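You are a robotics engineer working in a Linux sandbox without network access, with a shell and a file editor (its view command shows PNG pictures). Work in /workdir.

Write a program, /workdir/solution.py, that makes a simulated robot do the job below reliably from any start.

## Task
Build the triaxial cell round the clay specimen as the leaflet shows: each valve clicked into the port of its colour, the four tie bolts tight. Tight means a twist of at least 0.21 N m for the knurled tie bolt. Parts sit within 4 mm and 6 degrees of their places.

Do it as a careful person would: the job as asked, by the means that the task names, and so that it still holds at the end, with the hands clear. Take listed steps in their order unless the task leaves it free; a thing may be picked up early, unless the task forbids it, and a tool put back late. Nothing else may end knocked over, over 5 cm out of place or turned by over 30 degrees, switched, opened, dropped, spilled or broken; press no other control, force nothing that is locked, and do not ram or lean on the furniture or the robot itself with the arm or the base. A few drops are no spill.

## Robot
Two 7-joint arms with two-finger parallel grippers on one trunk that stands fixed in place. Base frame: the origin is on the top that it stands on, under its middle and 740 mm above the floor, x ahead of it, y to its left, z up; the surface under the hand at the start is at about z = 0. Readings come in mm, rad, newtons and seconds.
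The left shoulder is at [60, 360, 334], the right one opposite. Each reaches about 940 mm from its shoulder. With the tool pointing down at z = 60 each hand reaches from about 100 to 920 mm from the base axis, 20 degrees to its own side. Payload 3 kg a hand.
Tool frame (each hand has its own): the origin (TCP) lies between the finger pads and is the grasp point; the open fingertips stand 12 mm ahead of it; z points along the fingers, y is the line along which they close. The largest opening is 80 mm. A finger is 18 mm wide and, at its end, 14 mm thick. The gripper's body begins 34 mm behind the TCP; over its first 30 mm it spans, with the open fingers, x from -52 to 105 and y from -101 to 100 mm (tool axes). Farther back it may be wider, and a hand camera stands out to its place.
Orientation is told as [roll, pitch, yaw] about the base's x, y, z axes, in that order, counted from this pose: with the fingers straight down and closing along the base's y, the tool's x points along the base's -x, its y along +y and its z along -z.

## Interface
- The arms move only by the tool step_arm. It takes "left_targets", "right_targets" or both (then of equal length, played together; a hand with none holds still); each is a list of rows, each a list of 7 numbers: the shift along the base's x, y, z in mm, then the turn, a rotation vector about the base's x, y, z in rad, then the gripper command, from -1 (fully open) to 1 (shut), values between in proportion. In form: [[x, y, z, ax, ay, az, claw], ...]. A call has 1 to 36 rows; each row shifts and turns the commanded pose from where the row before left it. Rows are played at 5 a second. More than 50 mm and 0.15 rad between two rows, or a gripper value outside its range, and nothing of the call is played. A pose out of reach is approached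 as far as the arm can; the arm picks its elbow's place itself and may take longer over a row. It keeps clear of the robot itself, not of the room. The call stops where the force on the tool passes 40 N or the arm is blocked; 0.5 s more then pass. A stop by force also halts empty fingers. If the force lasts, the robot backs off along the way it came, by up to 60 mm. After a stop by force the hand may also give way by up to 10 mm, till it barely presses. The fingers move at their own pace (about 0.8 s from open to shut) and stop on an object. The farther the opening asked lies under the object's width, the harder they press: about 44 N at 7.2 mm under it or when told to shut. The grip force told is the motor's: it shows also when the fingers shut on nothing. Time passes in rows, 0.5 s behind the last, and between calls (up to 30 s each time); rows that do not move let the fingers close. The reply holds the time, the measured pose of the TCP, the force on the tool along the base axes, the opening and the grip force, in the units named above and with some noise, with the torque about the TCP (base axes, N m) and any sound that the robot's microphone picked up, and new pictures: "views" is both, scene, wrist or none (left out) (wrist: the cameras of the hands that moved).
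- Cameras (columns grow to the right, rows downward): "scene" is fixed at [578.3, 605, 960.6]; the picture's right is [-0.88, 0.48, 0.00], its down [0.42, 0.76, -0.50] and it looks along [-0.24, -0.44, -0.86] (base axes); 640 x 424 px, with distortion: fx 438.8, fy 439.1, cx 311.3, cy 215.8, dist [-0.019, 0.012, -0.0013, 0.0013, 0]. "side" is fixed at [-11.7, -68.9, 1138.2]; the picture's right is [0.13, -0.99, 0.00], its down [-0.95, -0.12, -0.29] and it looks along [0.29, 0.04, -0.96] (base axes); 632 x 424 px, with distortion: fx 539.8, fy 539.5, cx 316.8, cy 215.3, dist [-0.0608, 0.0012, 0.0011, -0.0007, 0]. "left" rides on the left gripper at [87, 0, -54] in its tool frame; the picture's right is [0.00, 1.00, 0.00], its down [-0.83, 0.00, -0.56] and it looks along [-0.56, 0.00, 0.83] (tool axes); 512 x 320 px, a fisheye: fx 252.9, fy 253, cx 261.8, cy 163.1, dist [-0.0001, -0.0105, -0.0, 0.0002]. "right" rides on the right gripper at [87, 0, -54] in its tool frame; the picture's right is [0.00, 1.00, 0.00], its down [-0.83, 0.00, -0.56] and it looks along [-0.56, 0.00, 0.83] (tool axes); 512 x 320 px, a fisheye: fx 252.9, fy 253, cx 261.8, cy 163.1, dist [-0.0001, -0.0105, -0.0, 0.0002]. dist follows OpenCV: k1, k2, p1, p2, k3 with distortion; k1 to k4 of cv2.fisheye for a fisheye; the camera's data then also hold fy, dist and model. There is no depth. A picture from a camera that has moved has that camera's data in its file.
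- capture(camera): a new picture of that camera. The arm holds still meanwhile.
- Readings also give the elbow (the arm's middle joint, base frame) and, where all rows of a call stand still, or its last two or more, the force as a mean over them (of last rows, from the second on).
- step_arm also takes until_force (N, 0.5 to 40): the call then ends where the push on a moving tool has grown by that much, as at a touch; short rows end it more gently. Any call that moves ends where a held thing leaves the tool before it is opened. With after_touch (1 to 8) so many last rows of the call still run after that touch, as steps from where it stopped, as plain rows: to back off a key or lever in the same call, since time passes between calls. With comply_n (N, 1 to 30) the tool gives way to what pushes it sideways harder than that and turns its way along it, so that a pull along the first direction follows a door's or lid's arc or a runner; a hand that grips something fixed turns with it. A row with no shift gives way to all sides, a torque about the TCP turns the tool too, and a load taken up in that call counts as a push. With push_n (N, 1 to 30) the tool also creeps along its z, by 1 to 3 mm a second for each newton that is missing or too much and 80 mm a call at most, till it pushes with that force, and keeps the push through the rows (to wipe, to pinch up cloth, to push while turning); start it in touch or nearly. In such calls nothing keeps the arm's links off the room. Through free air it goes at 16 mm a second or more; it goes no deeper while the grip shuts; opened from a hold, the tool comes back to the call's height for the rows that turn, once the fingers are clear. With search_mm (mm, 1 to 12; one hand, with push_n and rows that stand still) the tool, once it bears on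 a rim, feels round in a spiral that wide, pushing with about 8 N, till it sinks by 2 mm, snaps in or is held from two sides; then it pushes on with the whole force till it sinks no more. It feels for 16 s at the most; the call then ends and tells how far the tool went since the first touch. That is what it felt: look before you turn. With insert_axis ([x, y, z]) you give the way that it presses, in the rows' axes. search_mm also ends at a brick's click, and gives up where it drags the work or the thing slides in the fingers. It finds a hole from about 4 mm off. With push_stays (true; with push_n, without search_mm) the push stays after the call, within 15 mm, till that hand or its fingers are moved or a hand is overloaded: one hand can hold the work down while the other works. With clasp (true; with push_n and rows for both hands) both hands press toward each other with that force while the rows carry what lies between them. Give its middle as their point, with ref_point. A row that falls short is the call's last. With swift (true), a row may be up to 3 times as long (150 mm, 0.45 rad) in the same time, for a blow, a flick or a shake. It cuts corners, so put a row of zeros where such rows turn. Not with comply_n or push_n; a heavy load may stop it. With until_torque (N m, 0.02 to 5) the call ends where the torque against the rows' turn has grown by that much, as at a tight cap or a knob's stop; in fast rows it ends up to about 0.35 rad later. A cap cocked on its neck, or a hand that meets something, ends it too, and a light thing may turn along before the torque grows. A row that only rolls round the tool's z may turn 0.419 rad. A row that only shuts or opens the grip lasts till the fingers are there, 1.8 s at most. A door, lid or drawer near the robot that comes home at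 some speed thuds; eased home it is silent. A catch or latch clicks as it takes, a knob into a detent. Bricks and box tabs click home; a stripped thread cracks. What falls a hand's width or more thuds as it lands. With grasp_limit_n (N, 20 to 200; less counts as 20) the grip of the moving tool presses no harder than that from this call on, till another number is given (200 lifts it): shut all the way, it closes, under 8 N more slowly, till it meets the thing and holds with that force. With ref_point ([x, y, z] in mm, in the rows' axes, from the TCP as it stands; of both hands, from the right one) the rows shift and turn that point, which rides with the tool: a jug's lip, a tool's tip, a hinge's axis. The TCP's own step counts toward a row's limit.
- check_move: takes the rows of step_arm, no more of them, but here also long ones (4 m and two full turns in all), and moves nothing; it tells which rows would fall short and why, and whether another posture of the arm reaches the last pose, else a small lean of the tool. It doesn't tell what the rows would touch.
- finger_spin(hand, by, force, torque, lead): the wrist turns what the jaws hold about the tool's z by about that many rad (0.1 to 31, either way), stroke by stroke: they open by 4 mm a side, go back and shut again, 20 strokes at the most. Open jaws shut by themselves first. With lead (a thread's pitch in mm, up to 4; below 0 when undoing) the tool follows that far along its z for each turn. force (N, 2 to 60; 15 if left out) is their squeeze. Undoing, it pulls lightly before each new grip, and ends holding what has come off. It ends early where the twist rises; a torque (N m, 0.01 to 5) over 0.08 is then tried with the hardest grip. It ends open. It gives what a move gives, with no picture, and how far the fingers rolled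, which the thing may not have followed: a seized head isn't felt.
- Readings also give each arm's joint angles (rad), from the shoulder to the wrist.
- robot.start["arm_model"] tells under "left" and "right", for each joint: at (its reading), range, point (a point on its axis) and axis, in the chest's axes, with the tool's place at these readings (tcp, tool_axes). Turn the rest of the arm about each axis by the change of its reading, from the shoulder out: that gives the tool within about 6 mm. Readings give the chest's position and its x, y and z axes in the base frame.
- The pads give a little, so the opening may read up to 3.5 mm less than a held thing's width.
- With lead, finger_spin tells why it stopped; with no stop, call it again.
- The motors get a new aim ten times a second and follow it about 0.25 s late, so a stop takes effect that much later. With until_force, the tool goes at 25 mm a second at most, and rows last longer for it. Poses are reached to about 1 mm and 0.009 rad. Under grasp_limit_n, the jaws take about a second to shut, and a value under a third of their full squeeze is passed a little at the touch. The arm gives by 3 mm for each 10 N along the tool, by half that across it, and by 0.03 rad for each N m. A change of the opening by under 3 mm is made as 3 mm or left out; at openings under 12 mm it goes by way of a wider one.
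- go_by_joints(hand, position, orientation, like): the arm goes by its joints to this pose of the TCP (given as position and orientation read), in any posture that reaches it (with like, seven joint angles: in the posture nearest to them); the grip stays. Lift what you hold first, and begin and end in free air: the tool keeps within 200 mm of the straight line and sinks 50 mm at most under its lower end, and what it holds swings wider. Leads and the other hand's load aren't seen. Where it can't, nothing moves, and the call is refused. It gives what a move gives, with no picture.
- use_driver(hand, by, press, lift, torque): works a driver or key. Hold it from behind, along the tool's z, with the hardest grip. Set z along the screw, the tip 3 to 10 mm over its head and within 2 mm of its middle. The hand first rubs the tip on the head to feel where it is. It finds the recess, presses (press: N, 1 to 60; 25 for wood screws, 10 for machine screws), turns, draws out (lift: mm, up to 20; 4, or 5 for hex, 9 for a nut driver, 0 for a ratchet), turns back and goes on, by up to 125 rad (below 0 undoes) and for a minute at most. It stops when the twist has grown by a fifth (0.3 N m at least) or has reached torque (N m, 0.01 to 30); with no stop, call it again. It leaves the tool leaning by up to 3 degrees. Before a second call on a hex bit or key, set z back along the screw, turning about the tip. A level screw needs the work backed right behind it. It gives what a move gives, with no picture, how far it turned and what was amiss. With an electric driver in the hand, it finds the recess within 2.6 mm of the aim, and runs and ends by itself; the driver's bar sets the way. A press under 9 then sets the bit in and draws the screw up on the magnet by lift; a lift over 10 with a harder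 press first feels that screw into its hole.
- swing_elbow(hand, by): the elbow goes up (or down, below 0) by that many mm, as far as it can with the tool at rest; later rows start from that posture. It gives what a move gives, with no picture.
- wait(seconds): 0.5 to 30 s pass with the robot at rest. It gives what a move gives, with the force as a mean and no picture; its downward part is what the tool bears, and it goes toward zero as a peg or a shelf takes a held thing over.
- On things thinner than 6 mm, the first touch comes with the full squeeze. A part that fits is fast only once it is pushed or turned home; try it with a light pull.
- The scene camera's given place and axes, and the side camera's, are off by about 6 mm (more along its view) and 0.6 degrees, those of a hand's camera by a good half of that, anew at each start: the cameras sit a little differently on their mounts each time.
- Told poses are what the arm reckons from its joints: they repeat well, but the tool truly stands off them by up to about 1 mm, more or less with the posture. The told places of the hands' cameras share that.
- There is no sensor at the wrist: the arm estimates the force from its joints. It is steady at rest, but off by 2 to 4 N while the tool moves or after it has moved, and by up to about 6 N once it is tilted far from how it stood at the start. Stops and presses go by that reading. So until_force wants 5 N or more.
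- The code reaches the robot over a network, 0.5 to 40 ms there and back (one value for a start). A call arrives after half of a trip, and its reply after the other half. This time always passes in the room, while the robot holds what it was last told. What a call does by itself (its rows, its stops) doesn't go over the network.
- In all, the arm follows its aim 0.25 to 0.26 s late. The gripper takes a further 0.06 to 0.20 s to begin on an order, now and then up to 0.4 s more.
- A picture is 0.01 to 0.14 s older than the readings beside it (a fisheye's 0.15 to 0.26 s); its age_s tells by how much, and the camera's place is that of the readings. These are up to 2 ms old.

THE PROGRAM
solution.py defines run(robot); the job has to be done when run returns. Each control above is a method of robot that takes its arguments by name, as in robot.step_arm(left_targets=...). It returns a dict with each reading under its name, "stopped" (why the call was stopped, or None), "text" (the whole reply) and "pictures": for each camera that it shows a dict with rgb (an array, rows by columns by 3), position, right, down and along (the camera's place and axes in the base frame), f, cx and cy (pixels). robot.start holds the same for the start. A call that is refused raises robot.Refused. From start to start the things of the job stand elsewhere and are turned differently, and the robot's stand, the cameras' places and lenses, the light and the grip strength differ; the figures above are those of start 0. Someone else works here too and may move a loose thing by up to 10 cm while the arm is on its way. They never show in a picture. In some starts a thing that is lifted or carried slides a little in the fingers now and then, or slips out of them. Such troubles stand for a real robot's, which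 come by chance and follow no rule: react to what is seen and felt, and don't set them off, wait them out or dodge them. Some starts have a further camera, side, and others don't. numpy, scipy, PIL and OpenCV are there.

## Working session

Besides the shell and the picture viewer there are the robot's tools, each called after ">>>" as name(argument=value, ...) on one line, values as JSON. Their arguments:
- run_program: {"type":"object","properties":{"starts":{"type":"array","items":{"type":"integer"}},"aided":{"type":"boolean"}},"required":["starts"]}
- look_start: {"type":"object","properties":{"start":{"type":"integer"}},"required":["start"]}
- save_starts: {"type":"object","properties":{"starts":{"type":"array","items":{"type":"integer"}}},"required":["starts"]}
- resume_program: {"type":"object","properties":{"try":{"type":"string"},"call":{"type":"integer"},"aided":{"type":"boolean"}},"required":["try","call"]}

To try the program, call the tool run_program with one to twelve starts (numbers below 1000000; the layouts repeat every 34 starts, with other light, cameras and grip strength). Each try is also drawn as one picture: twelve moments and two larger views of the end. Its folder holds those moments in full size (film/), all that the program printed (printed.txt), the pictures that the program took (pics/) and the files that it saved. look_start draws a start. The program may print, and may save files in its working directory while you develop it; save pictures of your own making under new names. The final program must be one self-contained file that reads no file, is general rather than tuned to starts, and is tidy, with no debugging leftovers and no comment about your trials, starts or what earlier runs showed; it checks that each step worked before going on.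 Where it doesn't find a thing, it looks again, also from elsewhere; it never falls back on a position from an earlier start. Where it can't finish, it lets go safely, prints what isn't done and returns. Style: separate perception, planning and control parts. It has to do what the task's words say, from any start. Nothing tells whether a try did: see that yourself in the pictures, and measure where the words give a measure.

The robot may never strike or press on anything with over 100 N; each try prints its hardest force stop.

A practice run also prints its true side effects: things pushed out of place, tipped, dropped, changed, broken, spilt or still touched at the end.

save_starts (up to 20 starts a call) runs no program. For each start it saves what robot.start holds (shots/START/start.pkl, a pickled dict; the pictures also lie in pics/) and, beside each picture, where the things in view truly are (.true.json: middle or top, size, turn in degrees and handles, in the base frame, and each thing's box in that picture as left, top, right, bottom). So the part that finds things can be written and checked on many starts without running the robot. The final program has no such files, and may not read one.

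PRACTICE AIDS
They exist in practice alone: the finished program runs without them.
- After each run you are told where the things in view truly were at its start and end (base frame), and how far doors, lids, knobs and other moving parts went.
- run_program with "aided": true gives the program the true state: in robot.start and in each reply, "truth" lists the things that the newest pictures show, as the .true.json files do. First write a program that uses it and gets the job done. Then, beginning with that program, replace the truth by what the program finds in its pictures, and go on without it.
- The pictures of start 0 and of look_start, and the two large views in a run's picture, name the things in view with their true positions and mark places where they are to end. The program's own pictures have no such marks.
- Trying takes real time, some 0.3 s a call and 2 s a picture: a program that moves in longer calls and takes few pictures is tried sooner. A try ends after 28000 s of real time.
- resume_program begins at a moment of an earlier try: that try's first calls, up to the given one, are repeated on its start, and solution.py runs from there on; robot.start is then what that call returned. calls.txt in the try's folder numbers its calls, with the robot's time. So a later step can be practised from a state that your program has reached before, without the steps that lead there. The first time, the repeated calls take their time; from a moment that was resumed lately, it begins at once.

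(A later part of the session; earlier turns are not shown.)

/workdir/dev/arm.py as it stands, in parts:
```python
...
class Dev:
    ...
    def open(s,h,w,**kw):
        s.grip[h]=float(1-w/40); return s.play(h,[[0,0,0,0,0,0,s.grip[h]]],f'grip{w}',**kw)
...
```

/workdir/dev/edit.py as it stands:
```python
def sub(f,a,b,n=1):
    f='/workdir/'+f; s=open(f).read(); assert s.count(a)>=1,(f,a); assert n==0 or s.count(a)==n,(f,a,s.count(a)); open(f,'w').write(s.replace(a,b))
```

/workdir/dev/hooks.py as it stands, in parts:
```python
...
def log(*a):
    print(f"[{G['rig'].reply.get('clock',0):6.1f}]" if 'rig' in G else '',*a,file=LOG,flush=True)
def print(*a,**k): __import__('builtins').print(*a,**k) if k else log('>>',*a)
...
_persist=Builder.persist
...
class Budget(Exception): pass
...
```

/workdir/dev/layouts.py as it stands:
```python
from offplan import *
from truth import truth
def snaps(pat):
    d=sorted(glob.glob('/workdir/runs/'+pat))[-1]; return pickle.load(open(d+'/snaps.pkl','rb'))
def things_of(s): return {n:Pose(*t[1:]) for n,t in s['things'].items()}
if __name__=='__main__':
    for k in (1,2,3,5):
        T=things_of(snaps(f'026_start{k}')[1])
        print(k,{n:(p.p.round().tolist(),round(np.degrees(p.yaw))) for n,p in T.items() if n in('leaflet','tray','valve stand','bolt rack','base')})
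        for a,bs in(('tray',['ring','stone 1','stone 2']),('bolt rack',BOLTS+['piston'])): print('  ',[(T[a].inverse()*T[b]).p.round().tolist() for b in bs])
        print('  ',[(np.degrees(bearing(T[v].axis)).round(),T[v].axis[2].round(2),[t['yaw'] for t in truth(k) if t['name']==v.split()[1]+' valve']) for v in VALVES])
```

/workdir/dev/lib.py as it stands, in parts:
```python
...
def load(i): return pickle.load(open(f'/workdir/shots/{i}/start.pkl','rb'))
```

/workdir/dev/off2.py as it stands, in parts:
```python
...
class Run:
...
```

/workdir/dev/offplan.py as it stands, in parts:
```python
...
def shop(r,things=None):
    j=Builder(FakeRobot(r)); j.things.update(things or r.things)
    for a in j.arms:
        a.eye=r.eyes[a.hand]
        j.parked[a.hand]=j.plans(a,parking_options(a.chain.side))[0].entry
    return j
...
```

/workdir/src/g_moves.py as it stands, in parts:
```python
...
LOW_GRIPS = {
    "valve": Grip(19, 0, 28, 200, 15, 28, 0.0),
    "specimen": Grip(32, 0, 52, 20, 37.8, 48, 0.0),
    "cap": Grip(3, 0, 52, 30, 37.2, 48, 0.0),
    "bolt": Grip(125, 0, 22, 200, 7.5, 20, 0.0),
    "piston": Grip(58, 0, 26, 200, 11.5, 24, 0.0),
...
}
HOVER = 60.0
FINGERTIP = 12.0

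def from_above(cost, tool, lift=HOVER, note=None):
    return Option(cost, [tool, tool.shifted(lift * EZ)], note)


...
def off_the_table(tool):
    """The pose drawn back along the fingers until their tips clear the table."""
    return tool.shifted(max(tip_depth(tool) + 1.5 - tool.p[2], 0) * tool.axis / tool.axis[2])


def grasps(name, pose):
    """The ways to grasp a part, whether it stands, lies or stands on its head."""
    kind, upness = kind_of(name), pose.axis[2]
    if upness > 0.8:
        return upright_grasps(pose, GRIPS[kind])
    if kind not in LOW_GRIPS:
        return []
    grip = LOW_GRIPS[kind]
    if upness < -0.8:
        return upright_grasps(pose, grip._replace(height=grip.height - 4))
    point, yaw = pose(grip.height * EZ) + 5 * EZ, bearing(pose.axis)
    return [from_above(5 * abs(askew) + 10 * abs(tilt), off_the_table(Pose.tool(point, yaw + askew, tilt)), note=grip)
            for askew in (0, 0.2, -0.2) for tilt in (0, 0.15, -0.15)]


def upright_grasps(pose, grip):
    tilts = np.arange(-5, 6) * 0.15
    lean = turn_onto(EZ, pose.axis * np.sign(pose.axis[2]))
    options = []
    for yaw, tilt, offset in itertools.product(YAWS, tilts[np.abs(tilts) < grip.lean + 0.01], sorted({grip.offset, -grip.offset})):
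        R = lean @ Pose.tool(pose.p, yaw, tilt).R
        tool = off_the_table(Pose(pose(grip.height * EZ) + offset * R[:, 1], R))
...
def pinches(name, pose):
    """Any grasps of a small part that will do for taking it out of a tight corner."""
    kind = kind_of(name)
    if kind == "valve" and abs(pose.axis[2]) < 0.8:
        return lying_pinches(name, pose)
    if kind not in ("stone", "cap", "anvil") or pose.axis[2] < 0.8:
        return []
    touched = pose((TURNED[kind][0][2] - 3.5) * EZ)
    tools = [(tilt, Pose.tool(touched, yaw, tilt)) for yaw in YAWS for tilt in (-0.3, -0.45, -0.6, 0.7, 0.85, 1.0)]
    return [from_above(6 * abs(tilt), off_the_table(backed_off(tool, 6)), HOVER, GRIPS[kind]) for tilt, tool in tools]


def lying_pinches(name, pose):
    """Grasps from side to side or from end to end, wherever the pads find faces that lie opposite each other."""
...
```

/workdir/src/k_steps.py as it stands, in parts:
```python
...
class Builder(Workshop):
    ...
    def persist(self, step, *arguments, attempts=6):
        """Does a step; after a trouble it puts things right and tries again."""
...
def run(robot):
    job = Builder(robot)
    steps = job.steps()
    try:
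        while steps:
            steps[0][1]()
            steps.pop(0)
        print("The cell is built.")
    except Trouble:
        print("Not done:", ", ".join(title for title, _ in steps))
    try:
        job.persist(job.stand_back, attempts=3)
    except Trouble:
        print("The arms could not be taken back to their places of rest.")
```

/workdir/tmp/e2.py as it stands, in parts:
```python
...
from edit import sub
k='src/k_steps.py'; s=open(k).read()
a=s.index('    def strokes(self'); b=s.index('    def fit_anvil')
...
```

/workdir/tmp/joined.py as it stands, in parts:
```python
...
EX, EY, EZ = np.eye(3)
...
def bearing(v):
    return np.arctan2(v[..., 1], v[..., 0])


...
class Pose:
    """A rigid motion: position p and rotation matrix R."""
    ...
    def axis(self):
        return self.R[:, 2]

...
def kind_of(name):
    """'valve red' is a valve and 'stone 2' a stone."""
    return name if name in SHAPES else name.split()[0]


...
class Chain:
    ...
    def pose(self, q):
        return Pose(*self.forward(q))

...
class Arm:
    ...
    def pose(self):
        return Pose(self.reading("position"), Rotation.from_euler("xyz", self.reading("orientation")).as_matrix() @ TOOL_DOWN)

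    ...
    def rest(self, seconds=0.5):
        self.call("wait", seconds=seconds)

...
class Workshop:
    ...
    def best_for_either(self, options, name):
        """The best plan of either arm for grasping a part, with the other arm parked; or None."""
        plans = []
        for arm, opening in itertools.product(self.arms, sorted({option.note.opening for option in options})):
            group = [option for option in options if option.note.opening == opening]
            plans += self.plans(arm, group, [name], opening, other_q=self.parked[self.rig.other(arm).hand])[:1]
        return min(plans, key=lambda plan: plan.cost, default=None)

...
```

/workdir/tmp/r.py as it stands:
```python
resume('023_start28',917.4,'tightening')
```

```bash
cd /workdir && cat dev/hooks.py && cat dev/t_lying.py dev/t_lay.py dev/t_near4.py dev/offplan.py
```

```text
# ---- development hooks (not part of the final file) ----
import pickle,time,re,traceback,sys
np.set_printoptions(precision=2,suppress=True,linewidth=170)
LOG=open('log.txt','w'); SHOTS=[]; G={}
def log(*a):
    print(f"[{G['rig'].reply.get('clock',0):6.1f}]" if 'rig' in G else '',*a,file=LOG,flush=True)
def print(*a,**k): __import__('builtins').print(*a,**k) if k else log('>>',*a)
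_look=Rig.look
def _look2(s,arm):
    cap=s.robot.capture; box={}
    class P:
        def __getattr__(_,k): return getattr(real,k)
        def capture(_,**k): box['r']=cap(**k); return box['r']
    real=s.robot; s.robot=P()
    try: v=_look(s,arm)
    finally: s.robot=real
    r=box['r']; v.truth=r.get('truth'); v.index=len(SHOTS)
    SHOTS.append(dict(cam=arm.hand,tag=sys._getframe(1).f_code.co_name,pic=r['pictures'][arm.hand],truth=r.get('truth'),state={k:x for k,x in s.reply.items() if k not in('pictures','text','arm_model','truth')},
       things={n:(p.p,p.R) for n,p in s.things.items()},loads={h:(a.load,a.held.p,a.held.R) for h,a in s.arms.items() if a.load},corr=(arm.eye.correction.p,arm.eye.correction.R),white=arm.eye.white,calibrated=arm.eye.calibrated))
    return v
Rig.look=_look2
_rinit=Rig.__init__
def _rinit2(s,robot): _rinit(s,robot); G['rig']=s
Rig.__init__=_rinit2
def dump(robot):
    pickle.dump(SHOTS,open('shots.pkl','wb')); pickle.dump({k:v for k,v in G.get('start',robot.start).items() if k!='pictures'},open('start.pkl','wb'))
    rig=G['rig']; pickle.dump(dict(things={n:(p.p,p.R) for n,p in rig.things.items()},eyes={h:(a.eye.correction.p,a.eye.correction.R,a.eye.white) for h,a in rig.arms.items()}),open('end.pkl','wb'))
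_run=run
def run(robot):
    t=time.time()
    try: _run(robot)
    except Exception: log(traceback.format_exc())
    try:
        T={}
        for cam in('scene','side','left','right'):
            try: r=robot.capture(camera=cam)
            except Exception: continue
            for x in r.get('truth') or []: T[x['name'],tuple(x['centre'])]=x
        pickle.dump(list(T.values()),open('truth_end.pkl','wb'))
    finally: log('real',round(time.time()-t),'cpu',round(time.process_time())); dump(robot)
NAMES={'cell base':'base','porous stone':'stone','clay specimen':'specimen','specimen top cap':'cap','seal ring':'ring','clear chamber':'chamber','top plate':'plate','loading piston':'piston','piston anvil':'anvil','knurled tie bolt':'bolt',**{f'{c} valve':f'valve {c}' for c in COLOURS}}
def terr(n,pose,T):
    if not T: return ''
    k=n if n in NAMES.values() else kind_of(n)
    mid=vec(0,-24,22) if n=='base' else vec(0,0,23) if n=='plate' else vec(0,0,TURNED[kind_of(n)][-1][2]/2) if kind_of(n) in TURNED else vec(0,0,0)
    c=[(pose(mid)-t['centre'],t) for t in T if NAMES.get(t['name'])==k]
    if not c: return 'no truth'
    e,t=min(c,key=lambda x:norm(x[0]))
    return f"err {e.round(1)} tilt {np.degrees(angle_between(pose.axis,EZ)):.1f}/{t['tilt']}"+(f" yaw {np.degrees(wrap(pose.yaw-np.radians(t['yaw']),np.pi/2)):.1f}" if n in('base','plate') else '')
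def extra(l):
    s=' | '.join(x for x in l['text'].split('\n') if x.strip() and not x.startswith(('left_','right_','chest','clock','left joints','right joints')))
    return re.sub(r'stops so far: [^|]*','',s).replace('stopped in row','@').replace("the force on the tool changed by as much as was asked; the commanded pose now lies on the row's line, as far along as the tool got",'touch')[:300]
def state(a):
    l=a.rig.reply; h=a.hand
    return f"{h[0].upper()} p={l[h+'_position']} F={l[h+'_wrist_force']} Tz={l[h+'_ft_torque'][2]} w={l[h+'_width']} g={l[h+'_gripper_force']}"
_call=Arm.call
def _call2(s,control,**k):
    try: r=_call(s,control,**k)
    except Trouble as t: log('   refused',t); raise
    e=extra(r).strip(' |')
    if e or any(x in k for x in('until_force','until_torque','push_n','grasp_limit_n')): log('   ',control,{a:b for a,b in k.items() if not a.endswith('targets') and a not in('like','position','orientation','hand')},state(s),e)
    return r
Arm.call=_call2
def traced(cls,name,after=None):
    f=getattr(cls,name)
    def g(s,*a,**k):
        if not after: log('==',name,*[x for x in a if isinstance(x,(str,int,float))])
        r=f(s,*a,**k)
        if after: log('  ',name,after(s,r,*a,**k))
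        return r
    g.title=name; setattr(cls,name,g)
_measure=measure
def measure(views,name,guess,*a,**k):
    r=_measure(views,name,guess,*a,**k); who=sys._getframe(1).f_code.co_name
    if who not in('find','calibrate','measure_held','measure_around'): log('   measure',who,name,f'#{views[0].index} q{r.quality:.2f} n{r.seen} moved',(r.pose.p-guess.p).round(1),terr(name,r.pose,views[0].truth))
    return r
_ma=measure_around
def measure_around(views,name,guess):
    r=_ma(views,name,guess)
    if len(views)<12: log('   around',name,f'#{views[0].index} q{r.quality:.2f} n{r.seen} moved',(r.pose.p-guess.p).round(1),terr(name,r.pose,views[0].truth))
    return r
_mh=measure_held
def measure_held(view,name,held):
    r=_mh(view,name,held); log('   held',name,f'#{view.index} q{r.quality:.2f} n{r.seen} moved',held.twist_to(r.pose)*vec(1,1,1,57,57,57),terr(name,view.tool*r.pose,view.truth),'before',terr(name,view.tool*held,view.truth)); return r
_find=find
def find(views,name,*a,**k):
    r=_find(views,name,*a,**k)
    if len(views)<12 or r is None: log('   find',name,r and r.p,r and terr(name,r,views[0].truth))
    return r
traced(Workshop,'calibrate',lambda s,f,arm:f"{arm.hand} q{f.quality:.2f} {f.pose.p} {np.degrees(f.pose.yaw):.2f} {arm.eye.correction.p} {np.degrees(rotvec_of(arm.eye.correction.R))}")
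traced(Workshop,'best_for_either',lambda s,p,*a,**k: p and f"{p.hand} cost {p.cost:.1f} own {p.option.cost:.1f}")
# snapshots for resuming
SNAPS=[]
def freeze(x):
    if isinstance(x,Pose): return ('Pose',x.p,x.R)
    if isinstance(x,(Grip,WayOut)): return (type(x).__name__,*map(freeze,x))
    if isinstance(x,dict): return {k:freeze(v) for k,v in x.items()}
    if isinstance(x,list): return [freeze(v) for v in x]
    return x
def thaw(x):
    if isinstance(x,tuple) and x and isinstance(x[0],str): return globals()[x[0]](*map(thaw,x[1:]))
    if isinstance(x,dict): return {k:thaw(v) for k,v in x.items()}
    if isinstance(x,list): return [thaw(v) for v in x]
    return x
def snapshot(j,title):
    SNAPS.append(freeze(dict(clock=j.rig.reply.get('clock',0),title=title,things=j.things,job={k:v for k,v in vars(j).items() if k not in('rig','things','arms')},
      arms={a.hand:dict(arm={k:v for k,v in vars(a).items() if k not in('rig','robot','chain','eye','hand')},eye=dict(vars(a.eye),mounts=a.eye.mounts[-3:])) for a in j.arms})))
    pickle.dump(SNAPS,open('snaps.pkl','wb'))
def restore(j,s):
    s=thaw(s); j.things.update(s['things']); vars(j).update(s['job'])
    for a in j.arms: vars(a).update(s['arms'][a.hand]['arm']); vars(a.eye).update(s['arms'][a.hand]['eye'])
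_persist=Builder.persist
def _persist2(j,step,*a,**k):
    snapshot(j,' '.join([getattr(step,'title',step.__name__),*map(str,a)])); return _persist(j,step,*a,**k)
Builder.persist=_persist2
class Resumed:
    def __init__(s,robot,d):
        s._r=robot; s.start={**pickle.load(open(d+'/start.pkl','rb')),**robot.start,'pictures':{}}
    def __getattr__(s,k): return getattr(s._r,k)
def resume(pattern,clock,first,prepare=None):
    global _run
    import glob
    d=sorted(glob.glob('/workdir/runs/'+pattern))[-1]
    def go(robot):
        j=Builder(Resumed(robot,d)); G['start']=j.rig.robot.start
        if prepare: prepare(j,d)
        else: restore(j,[s for s in pickle.load(open(d+'/snaps.pkl','rb')) if abs(s['clock']-clock)<0.06][-1])
        if callable(first): return first(j)
        steps=j.steps(); steps=steps[[t for t,_ in steps].index(first):]
        for t,s in steps: s()
        log('all done'); j.stand_back()
    _run=go
class Budget(Exception): pass
LIMIT=dict(clock=2900,real=5400); T0=time.time()
_call3=Arm.call
def _call4(s,control,**k):
    if s.rig.reply.get('clock',0)>LIMIT['clock'] or time.time()-T0>LIMIT['real']: raise Budget('out of budget')
    return _call3(s,control,**k)
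Arm.call=_call4
from layouts import *
r=Run('031_start18'); j=shop(r); n='bolt 3'
print({k:v.p.round().tolist() for k,v in j.things.items()})
for o in grasps(n,j.things[n]): print(o.way[0].p,blockers(j,j.arms[0],o.way[0],22,[n]))
cv2.imwrite('/workdir/tmp/sheet.jpg',topview(j,0.9))
from t_near4 import *
L={k:{n:Pose(*t) for n,t in T.items()} for k,T in pickle.load(open('/workdir/tmp/layouts.pkl','rb')).items()}
def why(k,n,f,top=4):
    j.things.clear(); j.things.update(L[k]); O=f(n,j.things[n]); arm=j.arms[0]; res=[]
    room=j.rig.room(arm,[n],j.parked['right'])
    for o in O:
        car=arm.carried(o.note.opening,False); p,R=between(o.way,4); e=ease(room.tool_gaps(p,R,car),car[:,3]).min(); res.append(e)
    res=np.array(res); print(k,n,j.things[n].p,len(O),(res>3).sum())
    for i in np.argsort(-res)[:top]:
        t=O[i].way[-2]; print('   ',round(res[i],1),t.p,'yaw',np.degrees(bearing(t.R[:,1])-np.pi/2).round(),'tilt',np.arcsin(t.R[2,0]).round(2),'lean',np.arcsin(t.R[2,1]).round(2),{a:(float(b[0]),b[1]) for a,b in blockers(j,arm,t,O[i].note.opening,[n]).items()},[[round(float(p.cost),1) for p in j.plans(a,[O[i]],[n],O[i].note.opening,other_q=j.parked[j.rig.other(a).hand])] for a in j.arms])
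if __name__=='__main__':
    ims=[]
    for k in(4,7,0,12,25,10):
        j.things.clear(); j.things.update(L[k]); im=topview(j,0.8)[100:,150:-100].copy(); cv2.putText(im,str(k),(10,30),0,1,(0,0,0)); ims.append(cv2.resize(im,None,fx=0.8,fy=0.8))
    cv2.imwrite('/workdir/tmp/sheet.jpg',np.vstack([np.hstack(ims[i:i+2]) for i in(0,2,4)]))
from layouts import *
import time,sys
r=Run('023_start28'); j=shop(r)
def costs(n):
    out=[]
    for f in(grasps,pinches,j.shoves):
        t=time.time(); p=j.best_for_either(f(n,j.things[n]),n); out.append(f"{p.hand[0]}{p.cost:.1f}({p.option.cost:.1f})" if p else '-')
        if f is grasps and p and p.cost<7: break
    return out
if __name__=='__main__':
  L={k:{n:Pose(*t) for n,t in T.items()} for k,T in pickle.load(open('/workdir/tmp/layouts.pkl','rb')).items()}
  for k,T in L.items():
    j.things.clear(); j.things.update(T); s=[]
    for n in VALVES+list(SEATS)+BOLTS+['piston','anvil']:
        if n not in T: s.append(n+' MISSING'); continue
        c=costs(n)
        if len(c)>1: s.append(f"{n}: {' '.join(c)}")
        if n not in VALVES or n==VALVES[-1]:
            for m in VALVES+[n]: j.things.pop(m,None)
    print(k,' | '.join(s))
  j.things.clear()
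  for n,p in(('anvil',(171,-359)),('anvil',(186,-295)),('anvil',(99,-40)),('stone 1',(194,378,17)),('stone 1',(188,308,17)),('stone 1',(203,385,17)),('stone 1',(210,356,17)),('ring',(186,425,17))):
    j.things[n]=Pose(vec(p,0)[:3]); print(n,p,costs(n)); del j.things[n]
from off2 import *
class FakeRobot:
    class Refused(Exception): pass
    def __init__(s,r):
        s.start=dict(r.st); s.start['pictures']={h:next(x['pic'] for x in r.S if x['cam']==h) for h in r.chains}
def shop(r,things=None):
    j=Builder(FakeRobot(r)); j.things.update(things or r.things)
    for a in j.arms:
        a.eye=r.eyes[a.hand]
        j.parked[a.hand]=j.plans(a,parking_options(a.chain.side))[0].entry
    return j
def blockers(j,arm,tool,opening,without=()):
    car=arm.carried(opening,False); c=tool(car[:,:3]); out={}
    S={n:solids_of({n:p}) for n,p in j.things.items() if n not in without}; S['mast']=MAST; S['feet']=robot_solids(j.arms[0].chain)+robot_solids(j.arms[1].chain)
    for n,ss in S.items():
        g=np.min([s.distance(c)-car[:,3] for s in ss],0); k=g.argmin()
        if g[k]<8: out[n]=(round(g[k],1),car[k,:3].round().tolist())
    return out
def topview(j,size=1.0):
    im=np.full((int(760*size),int(1400*size),3),230,np.uint8)
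    f=lambda P:(np.c_[700-P[:,1],700-P[:,0]]*size).astype(np.int32)
    S=[(n,s) for n,p in j.things.items() for s in solids_of({n:p})]+[('',s) for s in MAST[:2]+robot_solids(j.arms[0].chain)+robot_solids(j.arms[1].chain)]
    for n,s in S:
        P=np.vstack([s.pose(c*s.half+circle(s.rounding,0,16)) for c in itertools.product((1,-1),repeat=3)])
        col={'valve red':(0,0,255),'valve blue':(255,0,0),'valve green':(0,160,0),'valve yellow':(0,190,220)}.get(n,(60,60,60))
        if n=='leaflet': P=j.things[n](grid((0,180),(-212,212),0))
        cv2.polylines(im,[cv2.convexHull(f(P))],True,col,1,cv2.LINE_AA)
    return im
if __name__=='__main__':
    import sys
    r=Run(sys.argv[1]); j=shop(r,r.view(28).things)
    for n in VALVES:
        o=grasps(n,j.things[n]); p=j.best_for_either(o,[n],28); print(n,p and (p.hand,round(p.cost,1)),blockers(j,j.arms[0],o[0].way[0],28,[n]))
    cv2.imwrite('/workdir/tmp/sheet.jpg',topview(j,0.8))
```

```bash
cd /workdir && cat src/f_plan.py
```

```text
def load_spheres(name, held):
    """Spheres round a part that the tool holds at the pose held."""
    kind = kind_of(name)
    if kind == "plate":
        parts = [beads([x, -46, 10], [x, 46, 10], 14, 1.3) for x in (-46, -15, 15, 46)]
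    elif kind == "ring":
        parts = [np.c_[circle(43, 2.5, 16), np.full(16, 4.5)]]
    elif kind == "chamber":
        parts = [beads([0, 0, 46], [0, 0, 94], 48), np.c_[circle(38, 9, 16), np.full(16, 10)]]
    else:
        parts = []
        for radius, bottom, top in TURNED[kind]:
            if top - bottom >= 2 * radius:
                parts.append(beads([0, 0, bottom + radius], [0, 0, top - radius], radius * 1.2, 1.5))
            else:
                half = (top - bottom) / 2
                parts.append(np.c_[circle(radius - half, bottom + half, 8), np.full(8, half + 1)])
    spheres = np.vstack(parts)
    return np.c_[held(spheres[:, :3]), spheres[:, 3]]


def robot_solids(chain):
    """The foot and column that an arm stands on."""
    foot = Pose([*chain.shoulder[:2], 0])
    shapes = [Solid.cylinder(72, 0, 80), Solid.cylinder(60, 0, 300), Solid.block((-160, 15), (-95, 95), (0, 18)),
              Solid.block((-145, 15), (-72, 72), (0, 85)), Solid.block((-115, 10), (-60, 60), (0, 120))]
    return [s.at(foot) for s in shapes]


def keep_out(chain):
    """Spheres round an arm's foot, which the robot does not let a hand enter."""
    return np.array([vec(chain.shoulder[:2], z, 103) for z in (73, 102, 131)])


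MAST = [Solid.cylinder(46, 0, 85), Solid.block((-118, 74), (-30, 30), (80, 110)),
        Solid.cylinder(21, 0, 1000).at(Pose([-4, 0, 100], turn(-EY * 0.212)))]


class Room:
    """Tells how near one arm comes to everything else.  Gaps are capped at FAR."""

    FAR = 60.0
    LINK_MARGIN = 18.0

    def __init__(self, chain, other, other_spheres, solids, shunned):
        self.chain, self.shunned = chain, shunned
        self.own = robot_solids(chain)
        self.solids = solids + MAST + robot_solids(other)
        self.other = np.vstack([other_spheres, beads(other.shoulder * [1, 1, 0.2], other.shoulder, 56, 1.2)])
        self.other[self.other[:, 3] > 40, 3] += self.LINK_MARGIN
        self.feet = [keep_out(chain), keep_out(other)]

    def gaps(self, centres, radii, solids):
        """Each sphere's distance from the solids."""
        gaps = np.full(centres.shape[:-1], self.FAR)
        radii = np.broadcast_to(radii, gaps.shape)
        for solid in solids:
            extent = np.abs(solid.pose.R) @ (solid.half + solid.rounding * vec(1, 1, 0)) + self.FAR
            near = centres[..., 2] - radii < solid.pose.p[2] + extent[2]
            for k in (0, 1):
                near &= np.abs(centres[..., k] - solid.pose.p[k]) - radii < extent[k]
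            if near.any():
                gaps[near] = np.minimum(gaps[near], solid.distance(centres[near]) - radii[near])
        return gaps

    def from_spheres(self, centres, radii, groups):
        """Each sphere's distance from groups of other spheres."""
        gaps = np.full(centres.shape[:-1], self.FAR)
        radii = np.broadcast_to(radii, gaps.shape)
        for group in groups:
            where, size = group[:, :3], group[:, 3]
            low, high = (where - size[:, None]).min(0) - self.FAR, (where + size[:, None]).max(0) + self.FAR
            near = ((centres + radii[..., None] > low) & (centres - radii[..., None] < high)).all(-1)
            if near.any():
                gaps[near] = np.minimum(gaps[near], (cdist(centres[near], where) - size).min(1) - radii[near])
        return gaps

    def tool_gaps(self, p, R, carried):
        """Gaps (..., n) of the carried spheres at tool poses, whatever the posture."""
        centres = carried[:, :3] @ np.swapaxes(R, -1, -2) + p[..., None, :]
        return np.minimum(self.gaps(centres, carried[:, 3], self.solids + self.own),
                          2 * self.from_spheres(centres, carried[:, 3], self.feet))

    def arm_gaps(self, q, carried):
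        """Gaps (..., n) of the links' spheres, then of the carried ones."""
        chain = self.chain
        centres = chain.spheres(q, carried)
        radii = vec(chain.links[:, 3], carried[:, 3])
        link = vec(chain.link_of, np.full(len(carried), 6))
        gaps = np.minimum(self.gaps(centres, radii, self.solids), self.from_spheres(centres, radii, [self.other]))
        gaps = np.minimum(gaps, 2 * self.from_spheres(centres, radii, self.feet))
        gaps[..., link == 0] = np.maximum(gaps[..., link == 0], self.FAR)
        outer, far = link >= 3, (link >= 4) & (radii > 12)
        gaps[..., outer] = np.minimum(gaps[..., outer], self.gaps(centres[..., outer, :], radii[outer], self.own))
        for k in np.flatnonzero(link <= 2):
            apart = norm(centres[..., far, :] - centres[..., k, None, :]) - radii[far] - radii[k]
            gaps[..., far] = np.minimum(gaps[..., far], apart + 10)
        lifted = np.flatnonzero(radii > 8)
        gaps[..., lifted] = np.minimum(gaps[..., lifted], centres[..., lifted, 2] - radii[lifted])
        return gaps, centres[..., 2] - radii


def ease(gaps, radii):
    """One figure for a set of gaps, in which fingers need less room than links.

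    15 is comfortable and 3 is the least that will do.
    """
    return (gaps * np.interp(radii, [5, 12, 25, 45], [3.5, 1.5, 1.3, 0.6])).min(-1)


def crowding(clearance):
    return np.where(clearance < 3, np.inf, np.maximum(18 - clearance, 0) ** 2 / 25)


def between(way, count):
    """Positions and rotations at count steps along each leg of a way of poses."""
    p, R = [way[0].p], [way[0].R]
    share = np.arange(1, count + 1)[:, None] / count
    for a, b in zip(way, way[1:]):
        twist = a.twist_to(b)
        p.extend(a.p + share * twist[:3])
        R.extend(turn(share * twist[3:]) @ a.R)
    return np.array(p), np.array(R)


# A way is a list of tool poses joined by straight moves.  It is entered at its last pose.
Option = namedtuple("Option", "cost way note")
Plan = namedtuple("Plan", "cost hand option entry inner")


def follow(room, q, p, R, carried):
    """Costs of running through the poses (n, steps) from postures q, and the last postures."""
    chain = room.chain
    radii = vec(chain.links[:, 3], carried[:, 3])
    cost, worst = np.zeros(len(q)), np.full(len(q), np.inf)
    q = q.copy()
    for k in range(p.shape[1]):
        live = np.flatnonzero(np.isfinite(cost))
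        moved = chain.track(q[live], p[live, k], R[live, k])
        slack = chain.slack(moved)
        sound = (slack > 0.04) & (np.abs(moved - q[live]).max(-1) < 0.6) & (moved[:, 3] > 0.62)
        sound &= norm(chain.forward(moved)[0] - p[live, k]) < 1.5
        q[live] = moved
        worst[live] = np.minimum(worst[live], ease(room.arm_gaps(moved, carried)[0], radii))
        strain = 25 * np.maximum(0.3 - slack, 0) ** 2 + 6 * np.maximum(1.0 - moved[:, 3], 0) ** 2
        cost[live] = np.where(sound & (worst[live] >= 3), np.maximum(cost[live], strain), np.inf)
    return cost + crowding(worst), q


def same_pose(pose, p, R):
    return (norm(p - pose.p) < 12) & (np.abs(R - pose.R).max((-1, -2)) < 0.12)


def best_ways(room, hand, options, carried, now, steps=4, enough=3):
    """The cheapest options with postures for them, best first."""
    chain = room.chain
    if not options:
        return []
    p, R = map(np.array, zip(*(between(o.way, steps) for o in options)))
    own_cost = np.array([o.cost for o in options])
    bound = own_cost + crowding(ease(room.tool_gaps(p, R, carried), carried[:, 3]).min(-1))
    order = [k for k in np.argsort(bound, kind="stable") if np.isfinite(bound[k])]
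    plans = []
    for first in range(0, len(order), 12):
        batch = np.array(order[first:first + 12])
        if len(plans) >= enough and plans[0].cost < bound[batch[0]] + 1.5:
            break
        which, inner = chain.postures(p[batch, 0], R[batch, 0])
        keep = chain.slack(inner) > 0.04
        which, inner = batch[which[keep]], inner[keep]
        if not len(inner):
            continue
        cost, entry = follow(room, inner, p[which], R[which], carried)
        middle = (chain.low + chain.high) / 2
        cost += own_cost[which] + 0.25 * np.abs(entry - now).max(-1) + 0.1 * norm(entry - now)
        cost += 0.15 * ((inner - middle)[:, [0, 2, 4]] ** 2).sum(-1)
        for posture in room.shunned:
            cost += 8 * (np.minimum(norm(entry - posture), norm(inner - posture)) < 0.7)
            cost += 4 * same_pose(chain.pose(posture), p[which], R[which]).any(-1)
        for k in np.unique(which):
            best = min(np.flatnonzero(which == k), key=cost.__getitem__)
            if np.isfinite(cost[best]):
                plans.append(Plan(cost[best], hand, options[k], entry[best], inner[best]))
        plans.sort(key=lambda plan: plan.cost)
    return plans


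class Router:
    """Finds postures that lead from one posture to another by straight joint moves.

    The tool keeps well away from everything where it can, and near upright if asked.
    """

    # Tries, gap to keep, height to keep and lean allowed, from generous to tight.
    STAGES = ((40, 35, 160, 0.35), (80, 25, 120, 0.7), (500, 15, 60, 1.5))

    def __init__(self, room, start, goal, carried, upright, rng):
        self.room, self.chain, self.carried, self.upright, self.rng = room, room.chain, carried, upright, rng
        self.ends = np.array([start, goal])
        self.end_gaps, self.end_heights = (np.min(v, -1) for v in room.arm_gaps(self.ends, carried))
        self.end_lean = self.lean(self.ends).max()

    def lean(self, q):
        return angle_between(self.chain.forward(q)[1][..., 2], -EZ)

    def advance(self, a, b, stage):
        """The farthest posture that is come to on the way from a to b."""
        _, margin, floor, lean = stage
        q = np.linspace(a, b, int(np.abs(b - a).max() / 0.04) + 3)
        gaps, heights = self.room.arm_gaps(q, self.carried)
        away = np.abs(q[:, None] - self.ends).max(-1)
        fits = gaps.min(-1) >= np.minimum(margin, (self.end_gaps - 2 + 50 * away).min(-1))
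        fits &= heights.min(-1) >= np.minimum(floor, (self.end_heights - 8 + 120 * away).min(-1))
        fits &= self.lean(q) < self.end_lean + lean + (0 if self.upright else 0.6)
        return b if fits.all() else q[max(fits.argmin() - 3, 0)]

    def sample(self, near):
        """A random posture, mostly with the tool higher and more upright than in posture near."""
        rng, chain = self.rng, self.chain
        q = near + rng.normal(0, rng.uniform(0.1, 0.7), 7)
        if rng.uniform() < 0.7:
            raised = chain.forward(near)[0] + vec(rng.normal(0, 70, 2), rng.uniform(0, 250))
            for share in (0.25, 0.5, 1.0):
                p, R = chain.forward(q)
                q = chain.track(q, p + share * (raised - p), turn(share * np.cross(R[:, 2], -EZ)) @ R, 1)
        return np.clip(q, chain.low + 0.08, chain.high - 0.08)

    def connect(self, stage):
        """Grows a tree of paths from either end until the two meet."""
        trees = [[[end]] for end in self.ends]

        def nearest(tree, q):
            return min(tree, key=lambda path: norm(path[-1] - q))

        grown = trees[0][0]
        for k in range(stage[0]):
            met = nearest(trees[1 - k % 2], grown[-1])
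            if self.advance(grown[-1], met[-1], stage) is met[-1]:
                return grown + met[::-1] if k % 2 == 0 else met + grown[::-1]
            tree = trees[1 - k % 2]
            pool = tree if self.rng.uniform() < 0.7 else trees[k % 2]
            target = self.sample(pool[self.rng.integers(len(pool))][-1])
            grown = nearest(tree, target)
            step = self.advance(grown[-1], target, stage)
            if norm(step - grown[-1]) > 0.1:
                grown = grown + [step]
                tree.append(grown)
        return None

    def shortened(self, path, stage):
        """The path without needless corners, and with the others cut as far as they can be."""
        k = 1
        while k < len(path) - 1:
            before, corner, after = path[k - 1:k + 2]
            middle = (before + after) / 2
            for share in (1.0, 0.7, 0.4, 0.0):
                cut = corner + share * (middle - corner)
                if self.advance(before, cut, stage) is cut and self.advance(cut, after, stage) is after:
                    break
            path[k:k + 1] = [] if share == 1.0 else [cut]
            k += share != 1.0
        return path

    def route(self):
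        """The postures after the start, or None."""
        for stage in self.STAGES:
            path = self.connect(stage)
            if path:
                return self.shortened(self.shortened(path, stage), stage)[1:]
        return None


def legs(chain, start, goal):
    """A straight joint move, cut into pieces in which the tool goes nearly straight."""
    p = chain.forward(np.linspace(start, goal, 9))[0]
    bulge = norm(p - np.linspace(p[0], p[-1], 9)).max()
    if bulge < 90 and p[:, 2].min() > min(p[0, 2], p[-1, 2]) - 25 and np.abs(goal - start)[:6].max() < 1.6:
        return [goal]
    middle = (start + goal) / 2
    return legs(chain, start, middle) + legs(chain, middle, goal)
```

```bash
cd /workdir && cat src/b_geom.py | sed -n 1,145p | grep -n -A12 "def tool\|def nudged\|def settled\|def resting_as" ; grep -n -A22 "def settled\|def resting_as\|def hiding_places" src/d*.py | cut -d- -f3- | head -80; cat dev/edit.py
```

```text
71:    def tool(p, yaw=0.0, tilt=0.0):
72-        """Fingers down; yaw is where the hand's camera faces, and tilt lifts that camera."""
73-        return Pose(p, turn(EZ * yaw) @ turn(EY * tilt) @ TOOL_DOWN)
74-
75-    def __mul__(self, other):
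76-        return Pose(self(other.p), self.R @ other.R)
77-
78-    def __call__(self, points):
79-        return np.asarray(points, float) @ self.R.T + self.p
80-
81-    def inverse(self):
82-        return Pose(-self.R.T @ self.p, self.R.T)
83-
--
87:    def nudged(self, twist):
88-        """Shifted by twist[:3] and turned about its origin by twist[3:], in outer axes."""
89-        return Pose(self.p + twist[:3], turn(twist[3:]) @ self.R)
90-
91-    def twist_to(self, other):
92-        return vec(other.p - self.p, rotvec_of(other.R @ self.R.T))
93-
94-    @property
95-    def axis(self):
96-        return self.R[:, 2]
97-
98-    @property
99-    def yaw(self):
src/d4_stock.py:13:def resting_as(name, pose):
    """The way of resting that is most like that pose, at its height."""
    rest = nearest_rest(name, pose)
    return rest._replace(pose=Pose(vec(rest.pose.p[:2], pose.p[2]), rest.pose.R))


src/d4_stock.py:19:def hiding_places(name, things, centre, reach):
    """Trials for a part that may have fallen over, and may lie on top of a flat thing."""
    rests = look_of(name).rests
    trials = [(rest, centre, reach) for rest in rests]
    for flat in FLAT_THINGS:
        if flat in things and flat != name and norm((things[flat].p - centre)[:2]) < np.max(reach) + 120:
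            top = SHAPES[flat][0].at(things[flat])
            extent = np.abs(top.pose.R) @ top.half
            trials += [(rest._replace(pose=rest.pose.shifted((top.pose.p + extent) * EZ)), top.pose.p, extent[:2])
                       for rest in rests]
    return trials


def find(views, name, things, trials):
    """Searches the pictures for a part by trials (rest, centre, reach); returns its pose or None."""
    look = look_of(name)
    twins = [pose.p for other, pose in things.items() if other != name and look_of(other) is look]
    best, most = None, look.least
    for rest, middle, extent in trials:
        for score, pose in search(views, rest, middle, extent, count=4):
            if score + 1 > 2 * most and all(norm(pose.p - p) > 15 for p in twins):
                fit = measure(views, name, pose)
                if score + fit.quality > 2 * most:

src/d4_stock.py:46:def settled(name, pose):
    """The rest on the table that a part comes to when it is let go at that pose."""
    rest = nearest_rest(name, pose).pose
    middle = SHAPES[kind_of(name)][0].pose.p
    yaw = bearing(pose.axis) if abs(rest.axis[2]) < 0.8 else pose.yaw - rest.yaw
    turned = Pose.flat([0, 0, 0], yaw) * rest
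    return turned.shifted((pose(middle) - turned(middle)) * [1, 1, 0])


def take_stock(views):
    """The poses of all things that the pictures of the table show."""
    things = {}
    for name in STOCK:
        pose = find(views, name, things, [(look_of(name).rests[0], TABLE_MIDDLE, TABLE_REACH)])
        if pose:
            things[name] = pose
            views = [view.behind(solids_of({name: pose})) for view in views]
    bolts = [things[name].p for name in BOLTS if name in things]
    if "bolt rack" in things and bolts:
        holes = things["bolt rack"](RACK_HOLES)
        things["piston"] = LOOKS["piston"].rests[0].pose.shifted(holes[cdist(holes, bolts).min(1).argmax()])
    return things

def sub(f,a,b,n=1):
    f='/workdir/'+f; s=open(f).read(); assert s.count(a)>=1,(f,a); assert n==0 or s.count(a)==n,(f,a,s.count(a)); open(f,'w').write(s.replace(a,b))
```

```bash
cd /workdir && cat > tmp/e.py <<'EOF'
import sys; sys.path.insert(0,'/workdir/dev')
from edit import sub
sub('src/g_moves.py','''HOVER = 60.0
''','''# How far from its low grip a lying rod may also be taken.
ROD_SHIFTS = {"bolt": (0, 25, -25, -50, -75), "piston": (0, 18, -18, -33)}
HOVER = 60.0
''')
sub('src/g_moves.py','''    grip = LOW_GRIPS[kind]
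    if upness < -0.8:
        return upright_grasps(pose, grip._replace(height=grip.height - 4))
    point, yaw = pose(grip.height * EZ) + 5 * EZ, bearing(pose.axis)
    return [from_above(5 * abs(askew) + 10 * abs(tilt), off_the_table(Pose.tool(point, yaw + askew, tilt)), note=grip)
            for askew in (0, 0.2, -0.2) for tilt in (0, 0.15, -0.15)]
''','''    if upness < -0.8:
        return upright_grasps(pose, LOW_GRIPS[kind]._replace(height=LOW_GRIPS[kind].height - 4))
    return lying_grasps(kind, pose, bearing(pose.axis))


def lying_grasps(kind, pose, yaw):
    options = []
    for shift, askew, tilt in itertools.product(ROD_SHIFTS.get(kind, (0,)), (0, 0.2, -0.2), (0, 0.15, -0.15, 0.3, -0.3)):
        grip = LOW_GRIPS[kind]._replace(height=LOW_GRIPS[kind].height + shift)
        tool = off_the_table(Pose.tool(pose(grip.height * EZ) + 5 * EZ, yaw + askew, tilt))
        options.append(from_above(abs(shift) / 20 + 5 * abs(askew) + 10 * abs(tilt), tool, note=grip))
    return options
''')
sub('src/g_moves.py','''    """Any grasps of a small part that will do for taking it out of a tight corner."""
    kind = kind_of(name)
    if kind == "valve" and abs(pose.axis[2]) < 0.8:
        return lying_pinches(name, pose)
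''','''    """Any grasps of a part that will do for taking it out of a tight corner."""
    kind = kind_of(name)
    if kind in LOW_GRIPS and abs(pose.axis[2]) < 0.8:
        return lying_pinches(name, pose) if kind == "valve" else lying_grasps(kind, pose, bearing(-pose.axis))
''')
EOF
python3 tmp/e.py && cd dev && cat layouts.py | head -20 && cat > t_lying.py <<'EOF'
from layouts import *
r=Run('031_start18'); j=shop(r); n='bolt 3'
print(j.things[n].p,j.things[n].axis)
for f in(grasps,pinches):
    p=j.best_for_either(f(n,j.things[n]),n); print(p and (p.hand,p.cost,p.option.cost,p.option.note,p.option.way[0].p))
EOF
head -12 off2.py; python3 t_lying.py
```

```text
from offplan import *
from truth import truth
def snaps(pat):
    d=sorted(glob.glob('/workdir/runs/'+pat))[-1]; return pickle.load(open(d+'/snaps.pkl','rb'))
def things_of(s): return {n:Pose(*t[1:]) for n,t in s['things'].items()}
if __name__=='__main__':
    for k in (1,2,3,5):
        T=things_of(snaps(f'026_start{k}')[1])
        print(k,{n:(p.p.round().tolist(),round(np.degrees(p.yaw))) for n,p in T.items() if n in('leaflet','tray','valve stand','bolt rack','base')})
        for a,bs in(('tray',['ring','stone 1','stone 2']),('bolt rack',BOLTS+['piston'])): print('  ',[(T[a].inverse()*T[b]).p.round().tolist() for b in bs])
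        print('  ',[(np.degrees(bearing(T[v].axis)).round(),T[v].axis[2].round(2),[t['yaw'] for t in truth(k) if t['name']==v.split()[1]+' valve']) for v in VALVES])
from off import *
def P(t): return Pose(*t)
class Run:
    def __init__(s,pat):
        s.d=d=sorted(glob.glob('/workdir/runs/'+pat))[-1]
        s.S=pickle.load(open(d+'/shots.pkl','rb')); s.st=pickle.load(open(d+'/start.pkl','rb')); e=pickle.load(open(d+'/end.pkl','rb'))
        s.things={n:P(t) for n,t in e['things'].items()}
        s.chains={h:Chain(s.st,h) for h in('left','right')}; s.eyes={h:Eye() for h in s.chains}
        for x in s.S: s.eyes[x['cam']].note(s.tool(x),x['pic'])
        for h,y in s.eyes.items(): y.correction=P(e['eyes'][h][:2]); y.white=e['eyes'][h][2]; y.calibrated=True
        s.fixed=MAST+robot_solids(s.chains['left'])+robot_solids(s.chains['right'])
    def tool(s,x,h=None):
[400.85 -67.17   3.99] [-0.79 -0.61  0.06]
('left', np.float64(8.136472281818413), 6.25, Grip(height=50, offset=0, opening=22, force=200, width=7.5, release=20, lean=0.0), array([361.45, -97.15,  14.71]))
('right', np.float64(7.95959488189195), 6.25, Grip(height=50, offset=0, opening=22, force=200, width=7.5, release=20, lean=0.0), array([361.45, -97.15,  14.71]))
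```

```bash
cd /workdir && python3 - <<'EOF'
import pickle,glob
d=sorted(glob.glob('/workdir/runs/031_start18'))[-1]
for s in pickle.load(open(d+'/snaps.pkl','rb'))[-8:]: print(s['clock'],s['title'])
EOF
grep -n -E "^ *[0-9]+ .*(103[0-9]|10[4-9][0-9])\.[0-9]" runs/031_start18/calls.txt | head -5; head -3 runs/031_start18/calls.txt; grep -E "^\[ ?(9[6-9][0-9]|10[0-9][0-9])" runs/031_start18/log.txt | cut -c1-170 | tail -22
```

```text
716.6 stack stone 2
771.2 stack cap
804.8 stack chamber
841.6 stack plate
869.8 insert_bolt bolt 1
950.9 insert_bolt bolt 2
991.3 insert_bolt bolt 3
1043.6 stand_back
734:734 1032.1 s go_by_joints
735:735 1033.2 s wait
736:736 1033.2 s capture
737:737 1036.4 s wait
738:738 1037.4 s wait
1 1.2 s go_by_joints
2 2.6 s go_by_joints
3 3.3 s step_arm
[1041.5]    best_for_either ('bolt 3', None)
[1041.5]    best_for_either None
[1041.5]    best_for_either ('bolt 3', None)
[1041.5]    best_for_either None
[1041.5]    best_for_either ('bolt 3', None)
[1041.5]    best_for_either None
[1041.5]    best_for_either ('bolt 3', None)
[1041.5] >> Trouble: no hand has room at the bolt 3.
[1041.5] == recover
[1043.6] == insert_bolt bolt 3
[1043.6]    best_for_either None
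[1043.6]    best_for_either ('bolt 3', None)
[1043.6]    best_for_either None
[1043.6]    best_for_either ('bolt 3', None)
[1043.6]    best_for_either None
[1043.6]    best_for_either ('bolt 3', None)
[1043.6]    best_for_either None
[1043.6]    best_for_either ('bolt 3', None)
[1043.6] >> Trouble: no hand has room at the bolt 3.
[1043.6] >> Not done: bolt 3, bolt 4, tightening, piston, anvil
[1043.6] == recover
[1049.9] real 1249 cpu 159
```

```bash
cd /workdir && tail -12 runs/031_start18/calls.txt; cat > tmp/e.py <<'EOF'
import sys; sys.path.insert(0,'/workdir/dev')
from edit import sub
sub('src/k_steps.py','''        print("The cell is built.")
    except Trouble:
        print("Not done:", ", ".join(title for title, _ in steps))
    try:
        job.persist(job.stand_back, attempts=3)
    except Trouble:
        print("The arms could not be taken back to their places of rest.")''','''        print("The cell is built.")
    except Exception as error:
        print(f"Stopped: {error}. Not done:", ", ".join(title for title, _ in steps))
    try:
        job.persist(job.stand_back, attempts=3)
    except Trouble:
        print("The arms could not be taken back to their places of rest.")
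''')
sub('dev/hooks.py','class Budget(Exception)','class Budget(BaseException)')
sub('dev/hooks.py','    except Exception: log(traceback.format_exc())','    except (Exception,Budget): log(traceback.format_exc())')
sub('dev/hooks.py',"; return _persist(j,step,*a,**k)","""
    try: return _persist(j,step,*a,**k)
    except Trouble: raise
    except Exception: log(traceback.format_exc()); raise""")
EOF
python3 tmp/e.py; echo "resume('031_start18',1043.6,'bolt 3')" > tmp/r.py; ./build.sh dev/hooks.py tmp/x.py tmp/r.py
```

```text
741 1040.5 s wait
742 1041.5 s wait
743 1042.6 s wait
744 1043.6 s wait
745 1044.6 s wait
746 1045.6 s wait
747 1047.8 s go_by_joints
748 1049.9 s go_by_joints
749 1049.9 s capture
750 1050.0 s capture
751 1050.0 s capture
752 1050.0 s capture
2673 solution.py
```

>>> resume_program(try="031_start18", call=744, aided=true)

```text
start 18: the program ran to its end; ended at 1295 s after 192 calls; force stops 0; side effects: wj bolt1 is still touched; picture: runs/032_start18/film.png
truly, at the start (base frame, mm): cell base middle [363.0, 175.0, 22.0], turned -87.0 degrees; porous stone middle [232.0, 383.0, 20.0], turned -103.0 degrees; porous stone middle [216.0, 315.0, 20.0], turned -103.0 degrees; clay specimen middle [183.0, 97.0, 38.0], turned -27.0 degrees; specimen top cap middle [454.0, 396.0, 11.0], turned -48.0 degrees; seal ring middle [254.0, 475.0, 20.0], turned -103.0 degrees; clear chamber middle [498.0, 563.0, 70.0], turned -150.0 degrees; top plate middle [402.0, -70.0, 23.0], turned -170.0 degrees; loading piston middle [294.0, -231.0, 64.0], turned -80.0 degrees; piston anvil middle [340.0, 52.0, 11.0], turned 67.0 degrees; red valve middle [449.0, 31.0, 9.0], turned -74.0 degrees; blue valve middle [255.0, -307.0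, 9.0], turned 72.0 degrees; green valve middle [174.0, -184.0, 9.0], turned -154.0 degrees; yellow valve middle [156.0, 149.0, 9.0], turned -135.0 degrees; knurled tie bolt middle [343.0, -222.0, 102.0], turned -80.0 degrees; knurled tie bolt middle [393.0, -213.0, 102.0], turned -80.0 degrees
truly, at the end (base frame, mm): cell base middle [363.0, 175.0, 22.0], turned -87.0 degrees; clay specimen middle [386.0, 177.0, 88.0], turned -42.0 degrees; seal ring middle [386.0, 176.0, 25.0], turned -149.0 degrees; clear chamber middle [388.0, 177.0, 97.0], turned -166.0 degrees; top plate middle [387.0, 177.0, 184.0], turned -179.0 degrees; loading piston middle [294.0, -231.0, 64.0], turned -80.0 degrees; piston anvil middle [340.0, 52.0, 11.0], turned 67.0 degrees; red valve middle [292.0, 228.0, 35.0], turned 44.0 degrees; blue valve middle [294.0, 190.0, 35.0], turned 48.0 degrees; green valve middle [296.0, 152.0, 36.0], turned -104.0 degrees; yellow valve middle [299.0, 114.0, 35.0], turned -135.0 degrees; knurled tie bolt middle [342.0, -221.0, 102.0], turned -73.0 degrees; knurled tie bolt middle [345.0, 131.0, 136.0], turned 150.0 degrees; knurled tie bolt middle [459.0, 116.0, 25.0], turned 97.0 degrees; knurled tie bolt middle [585.0, 241.0, 76.0], turned -74.0 degrees; valve stand middle [241.0, -50.0, 11.0], turned -92.0 degrees
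```

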